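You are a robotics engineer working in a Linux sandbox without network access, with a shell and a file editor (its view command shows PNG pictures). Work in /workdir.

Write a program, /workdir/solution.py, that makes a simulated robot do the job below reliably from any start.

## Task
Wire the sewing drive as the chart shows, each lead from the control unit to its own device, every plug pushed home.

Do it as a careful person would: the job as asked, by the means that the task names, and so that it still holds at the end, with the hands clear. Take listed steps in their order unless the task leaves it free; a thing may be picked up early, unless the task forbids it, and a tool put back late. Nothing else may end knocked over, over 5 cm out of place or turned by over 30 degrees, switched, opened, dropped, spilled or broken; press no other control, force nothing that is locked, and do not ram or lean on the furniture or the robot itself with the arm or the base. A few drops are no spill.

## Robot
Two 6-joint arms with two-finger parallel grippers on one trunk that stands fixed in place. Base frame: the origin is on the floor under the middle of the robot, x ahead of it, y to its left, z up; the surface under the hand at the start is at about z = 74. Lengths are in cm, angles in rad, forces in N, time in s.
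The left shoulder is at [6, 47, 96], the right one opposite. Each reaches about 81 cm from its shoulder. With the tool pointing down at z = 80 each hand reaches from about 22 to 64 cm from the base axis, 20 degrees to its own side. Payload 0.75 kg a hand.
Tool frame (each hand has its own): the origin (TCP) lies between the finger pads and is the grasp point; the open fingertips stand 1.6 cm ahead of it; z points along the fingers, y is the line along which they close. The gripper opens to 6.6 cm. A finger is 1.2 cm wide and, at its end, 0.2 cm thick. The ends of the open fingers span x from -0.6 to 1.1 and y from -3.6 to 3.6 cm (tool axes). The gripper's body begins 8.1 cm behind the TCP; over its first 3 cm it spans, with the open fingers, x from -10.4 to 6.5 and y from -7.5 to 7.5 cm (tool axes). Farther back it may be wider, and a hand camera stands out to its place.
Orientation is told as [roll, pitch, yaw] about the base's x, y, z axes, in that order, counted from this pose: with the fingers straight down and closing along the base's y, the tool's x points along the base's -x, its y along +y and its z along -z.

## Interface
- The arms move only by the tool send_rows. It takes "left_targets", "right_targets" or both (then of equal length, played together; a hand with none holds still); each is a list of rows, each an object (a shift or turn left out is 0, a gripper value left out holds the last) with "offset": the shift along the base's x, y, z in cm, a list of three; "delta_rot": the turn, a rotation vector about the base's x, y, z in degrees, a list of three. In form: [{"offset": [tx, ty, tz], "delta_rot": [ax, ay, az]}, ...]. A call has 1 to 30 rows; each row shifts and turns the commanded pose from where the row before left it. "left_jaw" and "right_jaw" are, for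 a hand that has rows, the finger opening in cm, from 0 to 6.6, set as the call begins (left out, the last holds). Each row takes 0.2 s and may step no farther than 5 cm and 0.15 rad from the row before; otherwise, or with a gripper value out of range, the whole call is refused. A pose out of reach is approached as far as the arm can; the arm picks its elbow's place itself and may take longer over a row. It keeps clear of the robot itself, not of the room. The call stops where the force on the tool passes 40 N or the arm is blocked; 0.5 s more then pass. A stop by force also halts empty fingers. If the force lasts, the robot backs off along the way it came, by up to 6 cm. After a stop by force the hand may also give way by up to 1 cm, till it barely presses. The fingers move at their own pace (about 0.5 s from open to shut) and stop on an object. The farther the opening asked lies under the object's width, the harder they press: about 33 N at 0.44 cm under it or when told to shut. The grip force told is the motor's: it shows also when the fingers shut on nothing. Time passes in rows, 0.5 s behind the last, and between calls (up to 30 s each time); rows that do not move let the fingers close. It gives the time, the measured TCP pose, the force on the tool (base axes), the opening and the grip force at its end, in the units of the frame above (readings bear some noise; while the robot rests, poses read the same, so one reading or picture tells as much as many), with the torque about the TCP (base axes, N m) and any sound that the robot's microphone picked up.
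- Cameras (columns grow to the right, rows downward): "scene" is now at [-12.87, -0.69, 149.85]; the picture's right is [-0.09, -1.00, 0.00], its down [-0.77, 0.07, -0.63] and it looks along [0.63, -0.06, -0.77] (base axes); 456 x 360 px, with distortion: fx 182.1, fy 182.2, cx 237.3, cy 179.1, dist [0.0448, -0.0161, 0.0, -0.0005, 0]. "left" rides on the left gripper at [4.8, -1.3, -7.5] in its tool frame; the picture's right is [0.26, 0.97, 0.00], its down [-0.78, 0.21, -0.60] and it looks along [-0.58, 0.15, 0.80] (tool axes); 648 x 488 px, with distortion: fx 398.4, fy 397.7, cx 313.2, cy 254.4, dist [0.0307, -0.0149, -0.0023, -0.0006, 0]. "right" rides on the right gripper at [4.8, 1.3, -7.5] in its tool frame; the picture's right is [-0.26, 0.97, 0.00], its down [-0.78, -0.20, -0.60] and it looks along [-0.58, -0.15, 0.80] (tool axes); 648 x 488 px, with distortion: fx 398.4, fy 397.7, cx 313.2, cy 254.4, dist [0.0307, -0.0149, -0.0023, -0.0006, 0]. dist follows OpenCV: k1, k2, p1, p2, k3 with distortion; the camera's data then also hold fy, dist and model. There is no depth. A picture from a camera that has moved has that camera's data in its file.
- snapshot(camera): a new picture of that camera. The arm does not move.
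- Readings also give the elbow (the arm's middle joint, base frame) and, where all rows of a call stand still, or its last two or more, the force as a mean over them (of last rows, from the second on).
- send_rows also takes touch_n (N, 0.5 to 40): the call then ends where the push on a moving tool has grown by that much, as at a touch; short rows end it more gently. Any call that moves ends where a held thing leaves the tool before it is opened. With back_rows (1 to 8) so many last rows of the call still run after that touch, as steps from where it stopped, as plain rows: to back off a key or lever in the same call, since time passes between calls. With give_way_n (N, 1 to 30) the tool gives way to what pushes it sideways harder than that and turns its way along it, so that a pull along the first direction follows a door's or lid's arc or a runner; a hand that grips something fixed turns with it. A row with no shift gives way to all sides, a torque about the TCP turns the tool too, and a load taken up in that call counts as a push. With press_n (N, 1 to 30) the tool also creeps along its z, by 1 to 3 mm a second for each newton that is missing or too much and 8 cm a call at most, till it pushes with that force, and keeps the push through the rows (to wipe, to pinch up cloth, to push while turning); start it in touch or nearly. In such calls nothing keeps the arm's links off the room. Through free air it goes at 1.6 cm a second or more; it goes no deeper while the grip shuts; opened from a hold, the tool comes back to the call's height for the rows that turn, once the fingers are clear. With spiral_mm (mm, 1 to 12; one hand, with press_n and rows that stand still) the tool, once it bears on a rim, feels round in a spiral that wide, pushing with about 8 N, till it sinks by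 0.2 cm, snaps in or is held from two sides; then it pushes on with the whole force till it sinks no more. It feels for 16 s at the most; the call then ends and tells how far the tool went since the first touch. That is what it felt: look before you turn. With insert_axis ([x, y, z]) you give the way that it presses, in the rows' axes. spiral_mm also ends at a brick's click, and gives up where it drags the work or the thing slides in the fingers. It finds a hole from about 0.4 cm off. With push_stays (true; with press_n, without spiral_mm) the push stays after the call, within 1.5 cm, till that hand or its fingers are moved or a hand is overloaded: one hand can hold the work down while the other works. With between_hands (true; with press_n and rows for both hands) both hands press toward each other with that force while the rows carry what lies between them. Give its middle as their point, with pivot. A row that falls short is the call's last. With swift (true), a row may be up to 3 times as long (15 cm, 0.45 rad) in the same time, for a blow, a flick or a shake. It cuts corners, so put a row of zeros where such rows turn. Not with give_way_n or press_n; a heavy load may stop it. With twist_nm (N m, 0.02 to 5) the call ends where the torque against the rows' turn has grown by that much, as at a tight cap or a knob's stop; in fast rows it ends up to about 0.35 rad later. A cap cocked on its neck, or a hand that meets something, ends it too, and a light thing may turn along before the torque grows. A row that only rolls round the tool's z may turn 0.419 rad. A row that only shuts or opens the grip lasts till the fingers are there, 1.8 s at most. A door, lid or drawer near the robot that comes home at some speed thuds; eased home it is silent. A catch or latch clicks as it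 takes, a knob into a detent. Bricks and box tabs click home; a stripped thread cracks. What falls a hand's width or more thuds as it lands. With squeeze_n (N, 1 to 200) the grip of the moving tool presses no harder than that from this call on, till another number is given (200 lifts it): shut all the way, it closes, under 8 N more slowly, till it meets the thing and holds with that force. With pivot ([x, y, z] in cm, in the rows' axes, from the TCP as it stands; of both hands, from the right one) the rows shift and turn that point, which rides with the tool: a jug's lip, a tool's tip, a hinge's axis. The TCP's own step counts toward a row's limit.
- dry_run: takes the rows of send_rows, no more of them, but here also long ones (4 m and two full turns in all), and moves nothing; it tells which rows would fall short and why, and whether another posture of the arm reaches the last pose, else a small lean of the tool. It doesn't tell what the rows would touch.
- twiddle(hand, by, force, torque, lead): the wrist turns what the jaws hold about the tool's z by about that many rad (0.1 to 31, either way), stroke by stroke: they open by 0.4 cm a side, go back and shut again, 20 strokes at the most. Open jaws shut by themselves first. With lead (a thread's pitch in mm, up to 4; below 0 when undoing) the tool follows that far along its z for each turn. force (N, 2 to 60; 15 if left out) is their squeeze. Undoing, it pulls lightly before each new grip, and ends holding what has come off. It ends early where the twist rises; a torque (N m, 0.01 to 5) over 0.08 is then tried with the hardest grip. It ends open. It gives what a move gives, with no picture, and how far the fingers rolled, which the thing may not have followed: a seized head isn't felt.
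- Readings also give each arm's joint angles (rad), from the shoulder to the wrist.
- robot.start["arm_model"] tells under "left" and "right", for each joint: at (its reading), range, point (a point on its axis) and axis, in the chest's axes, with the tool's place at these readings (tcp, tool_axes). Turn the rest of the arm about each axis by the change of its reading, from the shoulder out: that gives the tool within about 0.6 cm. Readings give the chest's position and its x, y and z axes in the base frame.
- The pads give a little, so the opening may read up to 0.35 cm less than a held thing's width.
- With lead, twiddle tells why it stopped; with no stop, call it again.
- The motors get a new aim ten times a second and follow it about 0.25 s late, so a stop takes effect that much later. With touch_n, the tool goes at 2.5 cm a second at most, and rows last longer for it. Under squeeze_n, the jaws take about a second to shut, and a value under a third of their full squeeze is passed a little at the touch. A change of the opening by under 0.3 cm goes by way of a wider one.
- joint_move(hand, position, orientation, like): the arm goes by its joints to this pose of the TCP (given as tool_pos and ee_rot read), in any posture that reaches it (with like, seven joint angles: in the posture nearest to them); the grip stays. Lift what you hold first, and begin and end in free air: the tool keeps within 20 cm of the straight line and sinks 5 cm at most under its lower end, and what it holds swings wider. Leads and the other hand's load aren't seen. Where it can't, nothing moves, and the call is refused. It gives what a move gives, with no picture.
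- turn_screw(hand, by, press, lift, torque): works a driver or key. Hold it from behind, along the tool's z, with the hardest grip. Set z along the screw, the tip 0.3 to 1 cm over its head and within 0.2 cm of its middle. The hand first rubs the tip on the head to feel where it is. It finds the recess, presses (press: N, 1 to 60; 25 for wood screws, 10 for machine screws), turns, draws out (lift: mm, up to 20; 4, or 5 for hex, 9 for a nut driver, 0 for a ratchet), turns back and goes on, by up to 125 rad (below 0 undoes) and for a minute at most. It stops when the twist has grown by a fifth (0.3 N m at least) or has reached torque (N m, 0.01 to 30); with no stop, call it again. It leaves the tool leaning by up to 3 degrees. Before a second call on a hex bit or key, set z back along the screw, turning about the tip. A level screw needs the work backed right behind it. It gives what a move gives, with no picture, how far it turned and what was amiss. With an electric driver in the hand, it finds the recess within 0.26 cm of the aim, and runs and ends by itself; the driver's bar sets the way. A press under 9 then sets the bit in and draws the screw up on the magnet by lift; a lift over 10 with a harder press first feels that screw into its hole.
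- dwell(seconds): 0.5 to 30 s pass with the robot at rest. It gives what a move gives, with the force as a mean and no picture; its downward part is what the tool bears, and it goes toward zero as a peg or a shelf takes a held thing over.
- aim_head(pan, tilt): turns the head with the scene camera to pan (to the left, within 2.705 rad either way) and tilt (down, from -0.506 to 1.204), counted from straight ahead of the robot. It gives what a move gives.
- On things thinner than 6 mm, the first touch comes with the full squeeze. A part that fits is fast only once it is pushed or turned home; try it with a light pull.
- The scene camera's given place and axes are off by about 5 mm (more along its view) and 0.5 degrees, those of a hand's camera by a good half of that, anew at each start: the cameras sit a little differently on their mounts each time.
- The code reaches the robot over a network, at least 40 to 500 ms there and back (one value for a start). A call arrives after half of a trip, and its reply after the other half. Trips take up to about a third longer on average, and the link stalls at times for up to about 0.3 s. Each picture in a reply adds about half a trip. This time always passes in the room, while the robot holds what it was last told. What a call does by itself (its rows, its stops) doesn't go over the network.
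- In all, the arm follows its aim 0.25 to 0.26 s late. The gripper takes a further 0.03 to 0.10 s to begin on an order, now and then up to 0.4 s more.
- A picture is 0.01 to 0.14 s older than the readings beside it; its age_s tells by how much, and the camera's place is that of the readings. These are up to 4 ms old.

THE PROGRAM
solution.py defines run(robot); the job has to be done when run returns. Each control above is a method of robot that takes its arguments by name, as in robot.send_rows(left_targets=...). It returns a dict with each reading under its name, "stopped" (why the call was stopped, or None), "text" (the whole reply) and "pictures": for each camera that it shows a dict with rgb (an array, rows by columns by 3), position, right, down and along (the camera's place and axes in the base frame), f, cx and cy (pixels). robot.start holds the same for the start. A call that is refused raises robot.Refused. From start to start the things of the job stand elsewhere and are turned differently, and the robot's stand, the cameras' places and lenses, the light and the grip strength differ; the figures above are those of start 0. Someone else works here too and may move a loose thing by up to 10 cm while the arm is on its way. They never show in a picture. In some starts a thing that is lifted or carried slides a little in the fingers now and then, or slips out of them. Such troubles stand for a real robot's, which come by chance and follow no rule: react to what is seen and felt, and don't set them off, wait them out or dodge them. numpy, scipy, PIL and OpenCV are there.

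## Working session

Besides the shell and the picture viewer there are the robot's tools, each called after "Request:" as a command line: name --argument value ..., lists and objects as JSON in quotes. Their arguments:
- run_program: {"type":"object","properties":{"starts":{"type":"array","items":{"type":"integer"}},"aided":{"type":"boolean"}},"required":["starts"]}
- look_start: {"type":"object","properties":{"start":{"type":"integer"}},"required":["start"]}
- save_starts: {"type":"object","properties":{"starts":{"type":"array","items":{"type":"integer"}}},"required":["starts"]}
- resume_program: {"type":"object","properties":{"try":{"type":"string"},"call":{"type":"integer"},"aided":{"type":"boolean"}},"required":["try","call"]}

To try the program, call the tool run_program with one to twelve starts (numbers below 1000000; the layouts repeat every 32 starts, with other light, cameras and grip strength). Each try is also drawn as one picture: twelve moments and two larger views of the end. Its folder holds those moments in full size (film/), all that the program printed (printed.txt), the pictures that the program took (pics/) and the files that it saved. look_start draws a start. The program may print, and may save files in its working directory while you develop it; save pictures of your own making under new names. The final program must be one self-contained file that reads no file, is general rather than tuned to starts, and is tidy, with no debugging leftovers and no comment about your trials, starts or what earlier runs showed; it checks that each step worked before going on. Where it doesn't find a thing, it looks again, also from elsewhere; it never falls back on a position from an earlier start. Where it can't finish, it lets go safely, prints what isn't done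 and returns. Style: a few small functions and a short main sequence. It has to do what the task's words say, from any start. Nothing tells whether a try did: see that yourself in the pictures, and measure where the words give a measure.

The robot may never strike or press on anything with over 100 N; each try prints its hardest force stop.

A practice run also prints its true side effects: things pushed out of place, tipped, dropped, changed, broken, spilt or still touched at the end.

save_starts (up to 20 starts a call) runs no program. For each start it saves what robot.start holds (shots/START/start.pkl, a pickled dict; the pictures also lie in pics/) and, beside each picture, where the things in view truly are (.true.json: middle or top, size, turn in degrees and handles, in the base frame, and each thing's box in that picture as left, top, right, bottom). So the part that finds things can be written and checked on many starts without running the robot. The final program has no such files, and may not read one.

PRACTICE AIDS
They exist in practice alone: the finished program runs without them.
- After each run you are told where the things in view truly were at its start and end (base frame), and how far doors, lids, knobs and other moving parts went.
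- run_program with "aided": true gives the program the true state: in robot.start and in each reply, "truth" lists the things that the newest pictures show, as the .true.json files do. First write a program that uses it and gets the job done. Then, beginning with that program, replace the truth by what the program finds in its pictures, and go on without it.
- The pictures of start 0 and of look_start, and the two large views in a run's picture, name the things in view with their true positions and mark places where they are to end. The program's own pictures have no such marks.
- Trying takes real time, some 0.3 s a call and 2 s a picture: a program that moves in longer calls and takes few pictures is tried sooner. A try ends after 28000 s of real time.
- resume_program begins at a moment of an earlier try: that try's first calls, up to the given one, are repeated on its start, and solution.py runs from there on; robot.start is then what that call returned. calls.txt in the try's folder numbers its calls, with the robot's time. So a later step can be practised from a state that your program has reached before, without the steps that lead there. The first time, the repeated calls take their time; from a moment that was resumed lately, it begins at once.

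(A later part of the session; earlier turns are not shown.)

```bash
cd /workdir; wc -l src/*.py; cat src/f_plan.py
```

```text
    95 src/a_base.py
   103 src/b_rig.py
   166 src/c_view.py
   185 src/ce_plugs.py
   237 src/d_arm.py
   174 src/e_table.py
   445 src/f_plan.py
   569 src/g_work.py
  1974 total
# ---------------------------------------------------------------- choosing what to do

# A grasp pinches a plug that far along it, the hand slanting toward the plug's boot by slant and leaning round its
# axis by lean; hold is the tool's pose in the plug's level frame. An edgewise grasp is on a plug that lies on its
# narrow side. A plain grasp serves for plugging in; crossed tells of a cable over the plug ahead of the fingers.
Grasp = namedtuple("Grasp", "cost arm plug along slant backward hold lean edgewise opening plain crossed")
# A job takes a plug to a socket or to a spot on the table. With a landing, the whole lead is first hoisted clear of
# the others, and its other plug is laid down there. With a relay, the plug is handed to the other arm on the way.
Job = namedtuple("Job", "cost grasp socket spot landing relay", defaults=[None] * 5)
# The other arm's grasp, and the plug's pose as it takes it.
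Relay = namedtuple("Relay", "grasp meeting")
NO_JOB = Job(np.inf)
PITCHES = np.radians([-30, -15, 0, 10, 20, 28, 35, 40])
ROLLS = np.radians([0, -12, 12, -22, 22, -32, 32])
ALONGS = {-0.1: 0.0, -0.55: 0.3, 0.35: 0.8, -0.95: 1.0, 0.9: 1.5, -2.35: 3.0, 3.0: 3.0}   # with their costs
GIVING, TAKING = 0.9, -0.8   # where along a plug the two hands of a relay hold it
FINGER_GAP = 0.55
THIN = 0.35   # half the width of a plug's boot or tip
CABLE_LENGTH = 42.0
HANG = 47.0   # a lead that hangs from this height clears the table, but for its plug's tip
TOW, TRAIL = 8.0, 24.0   # how far its other plug is towed when it is laid down, and how far behind the hand
DETOUR = 7.0   # the cost of putting a plug down on the way
HOPELESS = 25.0
NO_LOAD = np.zeros((0, 3))


def clearance(tool, opening, leads, load=NO_LOAD):
    """The least distance of the hand and its load from what stands on the bench and from plugs that are home."""
    finger = FINGER_POINTS + opening / 2 * Y
    body = apply(tool, HAND)
    points = np.r_[body, apply(tool, np.r_[finger, finger * [1, -1, 1], load])]
    seated = [((-3.6, y - lead.shape.half_width, SOCKET_Z - 0.7), (0, y + lead.shape.half_width, SOCKET_Z + 0.7))
              for lead in leads.values() for y in lead.home]
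    boxes = np.array(FIXTURES + seated, float)
    boxes = boxes[((boxes[:, 0] < points.max(0) + 2) & (boxes[:, 1] > points.min(0) - 2)).all(1)]
    near = points[points[:, 0] > -6, None]
    outside = np.maximum(np.maximum(boxes[:, 0] - near, near - boxes[:, 1]), 0)
    return min(np.sqrt((outside ** 2).sum(-1).min(initial=4.0)), body[:, 2].min() - 1.2, points[:, 2].min() + 0.4)


def pinch(along, pitch, backward, reach):
    """The tool's pose in a level plug's frame, its fingers ending just short of that far under the plug's axis."""
    height = 0.17 + 1.65 * np.cos(pitch) + 0.62 * abs(np.sin(pitch)) - reach
    ahead = along + height * np.tan(pitch) * (1 if backward else -1)
    return tool_pose((ahead, 0, height), np.pi * backward, pitch)


def leaning(lean):
    return pose(axes=turn(lean * X))


def drawn_back(tools, distance):
    return tools @ pose(-distance * Z)


def ways_to_lean(shape, frame, askew, on_body):
    """Ways to lean the hand, with their costs, for a plug that is rolled askew from resting on a face.

    The closing fingers square up a body that is a little askew. Next to the drive, the hand may lean away from it.
    """
    lean = np.clip(askew - np.clip(askew, -0.2, 0.2), -0.45, 0.45)
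    aways = np.sign(frame[0, 1]) * np.array([0, 0.22, 0.44] if frame[0, 3] > -7 else [0])
    return [(lean + away, 6 * abs(away) + 3 * abs(lean)) for away in aways
            if shape.round or not on_body or abs(lean + away - askew) < 0.35]


def cable_cost(cables, frame, shape, along, inner):
    """The cost of the cables round a grasp, and whether one crosses the plug ahead of the fingers."""
    pads = (along - 0.85, along + 0.85)
    crossed = covered(cables, frame, (along, BODY_END + shape.tip + 0.5), (0, shape.half_width + 0.5)) > 0.4
    hooked = covered(np.float32(cables > 1), frame, (-BODY_END - 2, pads[1]), (0, shape.half_width + 1)) > 0.5
    under_pads = covered(cables, frame, pads, (inner + 0.15, inner + FINGER_GAP + 0.5))
    return 6 * under_pads + 4 * covered(cables, frame, pads, (0, inner)) + 2 * crossed + 3 * hooked, crossed


def ways_to_grasp(arm, plug, table, failed):
    """Grasps on the body, the boot or the tip."""
    shape, frame, (cables, others) = table.leads[plug.colour].shape, upright(plug.pose), table.crowd(plug)
    roll = roll_of(plug.pose, shape)
    edgewise = abs(roll) > np.pi / 4
    askew = roll - edgewise * np.sign(roll) * np.pi / 2
    half_width, half_height = (shape.half_height, shape.half_width) if edgewise else shape[:2]
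    tried = [g for g in failed if g.plug.colour == plug.colour and apart(g.plug.pose, plug.pose) < 2.5]
    for along in [a for a in ALONGS if a < BODY_END + shape.tip - 1]:
        inner = THIN if abs(along) > BODY_END else half_width
        hindrance, crossed = cable_cost(cables, frame, shape, along, inner)
        for lean, cost in ways_to_lean(shape, frame, askew, abs(along) < BODY_END):
            reach = axis_height(shape, roll) - (inner + FINGER_GAP + 0.1) * abs(np.sin(lean))
            cost += ALONGS[along] + hindrance + 6 * ramp(plug.score, 0.7, 0.45)
            for pitch, backward in product(PITCHES, (False, True)) if reach > 0.3 else ():
                hold = pinch(along, pitch, backward, min(reach, half_height))
                slant = tilt_of(plug.pose) + (-pitch if backward else pitch)
                room, overhang = arm.room(frame @ leaning(lean) @ hold), -2.2 * np.sin(slant)
                if room > 0.02 and (along > -BODY_END or overhang < 0.1):
                    fingers = (along - 0.8 + min(overhang, 0), along + 0.8 + max(overhang, 0))
                    extra = 12 * covered(others, frame, fingers, (inner + 0.15, inner + FINGER_GAP + 0.5))
                    extra += 4 * ramp(room, 0.3, 0) + 1.5 * abs(pitch - 0.4)
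                    extra += sum(1 + 2 * (g.along == along) + (g.slant == slant) + (g.arm is arm) for g in tried)
                    plain = not (backward or edgewise) and reach > 0.45 and 0 <= slant < 0.75 and -1 < along < 0.5
                    yield Grasp(cost + extra, arm, plug, along, slant, backward, hold, lean, edgewise,
                                2 * (inner + FINGER_GAP), plain, crossed)


def way_into(arm, lead, y, hold, leads, margin, rolls=ROLLS):
    """The cost of seating a plug that is held like this, and its roll in the socket; None if it can't be done."""
    ways, opening = [], 2 * lead.shape.half_width + 0.6
    for roll in rolls if lead.shape.round else [0]:
        tool = home_pose(y, roll) @ hold
        approach = [shifted(tool, (x, 0, z)) for x, z in product((0, -lead.shape.tip - 4.5), (0, 3))]
        room = arm.room(np.array(approach)).min()
        if room > margin - 0.1:
            ways.append((4 * ramp(room, 0.45, 0) + abs(roll), roll))
    stretch = lead.shape.tip * ramp(np.linalg.norm((apply(arm.base(), arm.shoulder) - y * Y)[:2]), 58, 72)
    for cost, roll in sorted(ways):
        tool = home_pose(y, roll) @ hold
        if min(clearance(shifted(tool, up * Z), opening, leads) for up in (0, 3)) > 0.1 + margin:
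            return cost + stretch, roll
    return None


def true_hold(hold, lying):
    """A hold in the frame of the plug itself, which may have lain tilted."""
    return pose(axes=turn(-tilt_of(lying) * Y)) @ hold


def way_down(spots, grasp):
    """The tool's poses for letting a plug go at these spots, the way it lay before."""
    return spots @ pose((0.3 + 0.3 * grasp.edgewise + 2 * abs(tilt_of(grasp.plug.pose))) * Z) @ grasp.hold


def way_to_hoist(arm, shape, hold, edgewise, start, landing):
    """Three poses of the tool: the held lead hangs over start, then beyond the landing, then its other plug lies there.

    The held plug points upward as far as can be, since a cable keeps a sharp bend. A flat plug comes to lie flat if
    the held one's broad way lies across the landing.
    """
    facing = heading(landing) + np.pi / 2 * edgewise
    yaws = [facing + np.pi, facing] + ([0, 0.5, -0.5, 1, -1] if shape.round else [])
    places = np.array([start, apply(landing, (BODY_END + shape.tip + TOW) * X), apply(landing, -TRAIL * X)])
    places[:, 2] = HANG + shape.tip, HANG + shape.tip, 27
    leans = np.array([[tool_pose((0, 0, 0), yaw, pitch) for pitch in np.radians(range(20, 96, 15))] for yaw in yaws])
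    tools = np.array([pose(place) @ leans for place in places]) @ pose(-apply(inverse(hold), -5 * X))
    upward = np.minimum(tools[..., 2, :3] @ hold[0, :3], [[[1]], [[1]], [[0.5]]])
    merit = 10 * np.minimum(arm.room(tools), 0.25) + upward
    best = merit.max(2).min(0).argmax()
    return tools[range(3), best, merit[:, best].argmax(1)]


def giving_pose(meetings, taker, hold):
    """The pose of the tool that holds a plug edgewise while the taker's fingers go onto its narrow sides."""
    return meetings @ leaning(taker.side * np.pi / 2) @ hold


def landings_around(x, y, shape, margin):
    """Where a lead's other plug can be laid down, this far from the table's edge, while the held one goes to x, y.

    With them come their costs for lying so near that much of the cable is slack.
    """
    spots = np.array([pose((px, py, shape.half_height), turn((np.arctan2(py - y, px - x) + askew) * Z))
                      for px, py, askew in product((-19, -17, -14.5, -12, -10), range(-48, 49, 2), (0, 0.5, -0.5))
                      if 12 < np.hypot(px - x, py - y) < 34])
    ahead, behind_ = (spots[:, 0, 3] + length * spots[:, 0, 0] for length in (BODY_END + shape.tip + TOW, -TRAIL))
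    spots = spots[(np.maximum(ahead, behind_) < -5) & (ahead > TABLE_EDGE_X + margin) & (behind_ > TABLE_EDGE_X + 2)]
    return spots, 4 * ramp(np.linalg.norm(spots[:, :2, 3] - (x, y), axis=1), 20, 12)


def winding(arm, plugs, backward, y):
    """In turns, the wrist's angle at these plugs less the angle through which a cable from socket y curves to them.

    Where a move changes this, it twists the cable, which then coils up or rolls its plug over.
    """
    away = plugs[..., :3, 3] - apply(arm.base(), arm.shoulder)
    waist, yaw = np.arctan2(away[..., 1], away[..., 0]), heading(plugs)
    curve = np.pi + 1.5 * np.arctan2(y - plugs[..., 1, 3], -plugs[..., 0, 3])
    return (waist + wrap(yaw + np.pi * backward - waist) - curve - wrap(yaw - curve)) / (2 * np.pi)


def burial(lead, plug):
    """The harm in finishing a lead while another's plug lies within its loop, the more the nearer to the drive."""
    half, (x, y) = np.ptp(lead.sockets) / 2, plug.pose[:2, 3]
    depth = np.sqrt(2 * (CABLE_LENGTH / np.pi) ** 2 - half ** 2)
    within = ramp(np.hypot(min(x + 4, 0) / depth, (y - np.mean(lead.sockets)) / (half + 1)), 1.3, 0.9)
    return within * (2 + 6 * ramp(x, -12, -5))


class Planner:
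    """Finds the cheapest next job. Leads are wired one after the other, so that each lies over the earlier ones."""

    def __init__(self, arms, table):
        self.arms, self.table, self.leads = arms, table, table.leads
        self.failed, self.known = [], {}
        self.in_hand = None   # the lead that was moved last, and so lies on top

    def begun(self):
        return [lead for lead in self.leads.values() if len(lead.home) == 1]

    def next_job(self):
        """A job for a plug on the table. Costs after the grasp count little, since they are due in any order."""
        self.known, best, least = {}, NO_JOB, np.inf
        for lead, delay in sorted(self.delays().items(), key=lambda item: item[1]):
            job = self.job_for(lead) if delay < least else NO_JOB
            if job is not NO_JOB and delay + 0.7 * job.grasp.cost + 0.3 * job.cost < least:
                best, least = job, delay + 0.7 * job.grasp.cost + 0.3 * job.cost
        return best

    def job_for(self, lead):
        """Straight into a socket, or else by way of the other hand or of a better spot."""
        best, choices = NO_JOB, [self.grasps(plug) for plug in self.table.loose(lead)]
        for grasps in choices:
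            best = self.direct_job(grasps, lead.empty_sockets(), not lead.home, best)
        for grasps in choices:
            best = self.staging_job(grasps, self.relay_job(grasps, best) if lead.home or lead is self.in_hand else best)
        return best

    def grasps_in_socket(self, plug):
        self.known = {}
        return [g for g in self.grasps(plug) if g.plain and not g.lean and self.fits(g)]

    def job_for_ajar(self, plug, y):
        job = self.direct_job(self.grasps_in_socket(plug), [y], False, NO_JOB)
        return job._replace(cost=job.cost + 2 * self.leads[plug.colour].setbacks)

    def job_afresh(self, lead, y):
        """Pulls a lead's plug out of socket y, to hoist the lead by it."""
        grasps = self.grasps_in_socket(Plug(lead.colour, home_pose(y), 1.0))
        return self.staging_job(grasps, self.direct_job(grasps, lead.sockets, True, NO_JOB))

    def delays(self):
        """The leads that may be taken next, each with the cost of doing so."""
        if self.begun():
            return dict.fromkeys(self.begun(), 0)
        leads = [lead for lead in self.leads.values() if not lead.home]
        harm = {(a, b): sum(burial(a, plug) for plug in self.table.loose(b)) for a, b in permutations(leads, 2)}
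        orders = {order: sum(harm[pair] for pair in combinations(order, 2)) for order in permutations(leads)}
        least = {lead: min(cost for order, cost in orders.items() if order[0] is lead) for lead in leads}
        return {lead: least[lead] + 8 * (lead is not self.in_hand) + lead.setbacks for lead in leads}

    def grasps(self, plug):
        grasps = [g for arm in self.arms for g in ways_to_grasp(arm, plug, self.table, self.failed)]
        return sorted(grasps, key=lambda g: g.cost)

    def other(self, arm):
        return self.arms[arm is self.arms[0]]

    def fits(self, grasp):
        tool = upright(grasp.plug.pose) @ leaning(grasp.lean) @ grasp.hold
        return clearance(tool, grasp.opening, self.leads) > (0.35 if grasp.plain else 0.2)

    def socket_cost(self, arm, lead, y, along, slant):
        """The cost of seating a plug with this grasp; it is higher where a slightly different hold would not do."""
        def way(ahead, steeper, margin):
            hold = pinch(along + ahead, slant - steeper, False, lead.shape.half_height)
            return way_into(arm, lead, y, hold, self.leads, margin)

        key = (arm, y, along, slant)
            planned = way(0, 0, 0.15)
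            self.known[key] = planned[0] + 1.5 * (not (way(0.35, 0.05, 0) and way(0, -0.07, 0))) if planned else np.inf

    def entry_cost(self, arm, lead, sockets, slant, hoist):
        """The least cost of seating a plug that is grasped at this slant in one of these sockets."""
        cost = min(self.socket_cost(arm, lead, y, a, slant) + ALONGS[a] for y, a in product(sockets, (-0.1, -0.55)))
        if hoist and cost < HOPELESS:
            return min(self.socket_cost(arm, lead, y, -0.55, slant) + self.landing_on_the_way(arm, lead, y)[0]
                       for y in sockets)
        return cost

    def onward_cost(self, lead, spots, sockets, hoist):
        """The cost of taking a plug from each of these spots, where it may lie askew, to one of these sockets."""
        spots = np.array([spots @ pose(axes=turn(askew * Z)) for askew in (0, 0.5, -0.5)])
        costs = np.full(spots.shape[:-2], HOPELESS)
        for arm, pitch in product(self.arms, PITCHES[2:]):
            entry = self.entry_cost(arm, lead, sockets, pitch, hoist)
            if entry < HOPELESS:
                room = arm.room(spots @ pinch(-0.1, pitch, False, lead.shape.half_height))
                taking = 4 * ramp(room, 0.35, 0.05) + 1.5 * abs(pitch - 0.4) + HOPELESS * (room < 0.05)
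                costs = np.minimum(costs, entry + taking)
        return np.average(costs, axis=0, weights=(3, 1, 1))

    def crowd_cost(self, spots, shape, but, scatter):
        """What lies under and next to a plug that comes down at each of these spots, give or take the scatter."""
        crowd = np.maximum(*self.table.crowd(but))
        crowd = cv2.GaussianBlur(crowd, (0, 0), sigmaX=1.6 * scatter / CELL, sigmaY=scatter / CELL)
        under = covered(crowd, spots, (-2.2, 2 + shape.tip), (0.2, 1), 0.4)
        return (under + covered(crowd, spots, (-1.8, 1.8), (1, 2.6), 0.4)) * (1.5 if shape.round else 2.0)

    def best_landing(self, arm, lead, spots, costs, edgewise):
        """The cheapest of these landings that the arm can serve, with its cost; those already used cost more."""
        shape, best = lead.shape, (np.inf, None)
        costs = costs + self.crowd_cost(spots, shape, lead, 1.6) + 0.2 * np.maximum(np.abs(spots[:, 0, 3] + 14) - 3, 0)
        costs += sum(3 * ramp(np.linalg.norm(spots[:, :3, 3] - old[:3, 3], axis=1), 10, 4) for old in lead.landings)
        hold = pinch(-0.1, 0.4, False, shape.half_height)
        for cost, spot in zip(np.sort(costs), spots[np.argsort(costs)]):
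            if cost < best[0]:
                room = arm.room(way_to_hoist(arm, shape, hold, edgewise, spot[:3, 3], spot)).min()
                if room > 0.05 and cost + 3 * ramp(room, 0.25, 0.05) < best[0]:
                    best = (cost + 3 * ramp(room, 0.25, 0.05), spot)
        return best

    def landing_on_the_way(self, arm, lead, y):
        """The cost and the landing for a lead on the way to socket y; best on the side of its other socket."""
        if (arm, y) not in self.known:
            (spots, costs), other = landings_around(-9, y, lead.shape, 7.5), sum(lead.sockets) - y
            costs += np.minimum(self.onward_cost(lead, spots, [other], False), DETOUR + (2 if lead.shape.round else 6))
            costs += 3 * ((spots[:, 1, 3] - y) * (other - y) < 0)
            self.known[arm, y] = self.best_landing(arm, lead, spots, costs, False)
        return self.known[arm, y]

    def landing_behind(self, grasp, spot):
        """The cost and the landing for a lead whose held plug is put down at this spot; best with a straight cable."""
        lead = self.leads[grasp.plug.colour]
        spots, costs = landings_around(*spot[:2, 3], lead.shape, 10)
        bend = ramp(spots[:, :3, 0] @ spot[:3, 0], -1, 1) ** 2 * (2 if lead.shape.round else 8)
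        return self.best_landing(grasp.arm, lead, spots, 2 * costs + bend, grasp.edgewise)

    def direct_job(self, grasps, sockets, hoist, best):
        for g, y in product(grasps, sockets):
            lead, landing = self.leads[g.plug.colour], None
            if g.cost < best.cost and g.plain:
                cost = g.cost + self.socket_cost(g.arm, lead, y, g.along, g.slant)
                if hoist and cost < best.cost:
                    extra, landing = self.landing_on_the_way(g.arm, lead, y)
                    cost += extra
                if cost < best.cost and self.fits(g):
                    best = Job(cost, g, y, landing=landing)
        return best

    def spots_for(self, plug, ys, hoist):
        """Level poses on the table, and what each costs as a stop on this plug's way to a socket."""
        lead = self.leads[plug.colour]
        spots = np.array([pose((x, y, lead.shape.half_height), turn(yaw * Z))
                          for x, y, yaw in product(np.arange(-18, -8, 1.5), ys, np.arange(12) * np.pi / 6)])
        cost = self.onward_cost(lead, spots, lead.empty_sockets(), not lead.home)
        cost += self.crowd_cost(spots, lead.shape, lead if hoist else plug, 0.4)
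        if abs(roll_of(plug.pose, lead.shape)) > np.pi / 4:
            cost += self.giving_cost(lead, spots)
        if not hoist:
            cost += self.slack_cost(plug, spots)
        return spots, cost + 0.03 * np.linalg.norm(spots[:, :3, 3] - plug.pose[:3, 3], axis=1)

    def giving_cost(self, lead, spots):
        """How awkward each of these spots is for the hand that is to pass an edgewise plug on."""
        givers = [self.other(arm) for arm, y in product(self.arms, lead.empty_sockets()) if self.taking(arm, lead, y)]
        holds = [pinch(GIVING, pitch, pitch > 0, 1) for pitch in (-0.35, 0.35, 0.6)]
        room = np.max([arm.room(spots @ hold) for arm, hold in product(givers or self.arms, holds)], 0)
        return 8 * ramp(room, 0.35, 0.05)

    def slack_cost(self, plug, spots):
        """For a cable that is nearly taut, or that has to bend back, with its plug at each of these spots."""
        lead = self.leads[plug.colour]
        ends = [p.pose for p in self.table.loose(lead) if p is not plug]
        ends += [shifted(home_pose(y), -5 * X) for y in lead.home] + [plug.pose @ pose(-15 * X)]
        cable = spots[:, :3, 3] - ends[0][:3, 3]
        slack = CABLE_LENGTH - np.linalg.norm(cable, axis=1)
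        taut = np.maximum(5 - slack, 0) + len(lead.home) * 0.06 * np.maximum(18 - slack, 0) ** 2
        return taut + 1.5 * (1 - (spots[:, :3, 0] * unit(cable)).sum(1))

    def twist_cost(self, grasp, spots):
        """For the turns that a begun lead is twisted by at each of these spots, and after going on from there."""
        lead = self.leads[grasp.plug.colour]
        if not lead.home:
            return 0
        (first,), (y,) = lead.home, lead.empty_sockets()
        arm = min(self.arms, key=lambda arm: min(self.socket_cost(arm, lead, y, -0.55, pitch) for pitch in PITCHES[2:]))
        before, there = [winding(grasp.arm, T, grasp.backward, first) for T in (grasp.plug.pose, spots)]
        onward = winding(arm, home_pose(y), False, first) - winding(arm, spots, False, first)
        return 2.5 * (np.abs(there - before) + np.abs(there - before + onward))

    def best_spot(self, grasp, spots, costs, limit):
        """The cheapest spot under the limit at which a plug can be let go, with its cost."""
        tools = way_down(spots, grasp)
        costs = costs + self.twist_cost(grasp, spots) + 2 * HOPELESS * ramp(grasp.arm.room(tools), 0.15, 0.0)
        for k in np.argsort(costs)[:80]:
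            if costs[k] < limit and clearance(tools[k], 3, self.leads) > 0.35:
                return costs[k], spots[k]
        return np.inf, None

    def taking(self, arm, lead, y):
        """The slants, with their costs, at which an arm can take a plug from the other hand to socket y."""
        costs = {slant: self.socket_cost(arm, lead, y, TAKING, slant) for slant in PITCHES[3:]}
        return {slant: cost for slant, cost in costs.items() if cost < HOPELESS}

    def best_meeting(self, given, taken):
        """The cost and the plug's pose for handing it from the one grasp to the other."""
        giver, taker, lead = given.arm, taken.arm, self.leads[given.plug.colour]
        ways = product((-19, -15), range(-15, 16, 5), np.arange(-1.2, 1.3, 0.4), (0.5, 0.8, 1.05))
        meetings = np.array([pose((x, giver.base()[1, 3] + y, 11), turn(yaw * Z) @ turn(-taker.side * lean * X))
                             for x, y, yaw, lean in ways])
        tools = [(giver, giving_pose(meetings, taker, true_hold(given.hold, given.plug.pose))),
                 (taker, meetings @ taken.hold)]
        room = np.min([arm.room(drawn_back(T, back)) for (arm, T), back in product(tools, (0, 9))], 0)
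        costs = 4 * ramp(room, 0.5, 0.1) + HOPELESS * (room < 0.1) + 0.5 * np.abs(heading(meetings))
        for y in lead.home:
            costs += np.maximum(np.linalg.norm(meetings[:, :3, 3] - (-4, y, SOCKET_Z), axis=1) - 25, 0)
        for k in np.argsort(costs)[:20]:
            if min(clearance(T[k], 3, self.leads) for _, T in tools) > 1.9:
                return costs[k], meetings[k]
        return np.inf, None

    def relay_job(self, grasps, best):
        """A job that hands a plug which lies on its narrow side to the other arm, and has that plug it in."""
        for g in [g for g in grasps if g.edgewise and g.along == GIVING and g.slant < -0.1]:
            taker, lead = self.other(g.arm), self.leads[g.plug.colour]
            ways = [(g.cost + DETOUR + cost + 8 * ramp(slant - g.slant, 1.0, 0.5), y, slant)
                    for y in lead.empty_sockets()
                    for slant, cost in self.taking(taker, lead, y).items() if slant - g.slant > 0.55]
            if ways and min(ways)[0] < best.cost and self.fits(g):
                cost, y, slant = min(ways)
                taken = Grasp(0, taker, g.plug._replace(pose=upright(g.plug.pose)), TAKING, slant, False,
                              pinch(TAKING, slant, False, lead.shape.half_height + 0.15), 0, False,
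                              2 * (lead.shape.half_width + FINGER_GAP), True, False)
                extra, meeting = self.best_meeting(g, taken)
                if cost + extra < best.cost:
                    best = Job(cost + extra, g, y, relay=Relay(taken, meeting))
        return best

    def staging_job(self, grasps, best):
        """A job that takes a plug to where the other arm or another grasp can go on with it."""
        postures = {}
        for g in grasps:
            posture = g.arm, g.slant, g.backward, g.lean
            if g.cost + DETOUR < best.cost and posture not in postures and self.fits(g):
                postures[posture] = g
        if postures:
            plug, lead = grasps[0].plug, self.leads[grasps[0].plug.colour]
            spots, costs = self.spots_for(plug, self.arms[0].base()[1, 3] + np.arange(-24, 25, 2), not lead.home)
        for g in postures.values():
            # A hoist folds the cable under a backward grasp, and twists it if the plug ends up facing the landing.
            harm = 4 * g.backward + ramp(spots[:, 1, 0] * g.arm.side, 0.3, 0.9)
            harm *= 0 if lead.home else 1 if lead.shape.round else 2.5
            cost, spot = self.best_spot(g, spots, g.cost + costs + harm + DETOUR + 2 * lead.setbacks, best.cost)
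            extra, landing = (0, None) if lead.home or spot is None else self.landing_behind(g, spot)
            if cost + extra / 2 < best.cost:
                best = Job(cost + extra / 2, g, spot=spot, landing=landing)
        return best

    def refuge(self, grasp, held):
        """A spot near a held plug at which it can be let go."""
        ys = np.clip(held[1, 3], -38, 38) + np.arange(-10, 11, 2)
        spots, costs = self.spots_for(grasp.plug._replace(pose=held), ys, False)
        spot = self.best_spot(grasp, spots, costs, np.inf)[1]
        return spots[costs.argmin()] if spot is None else spot
```

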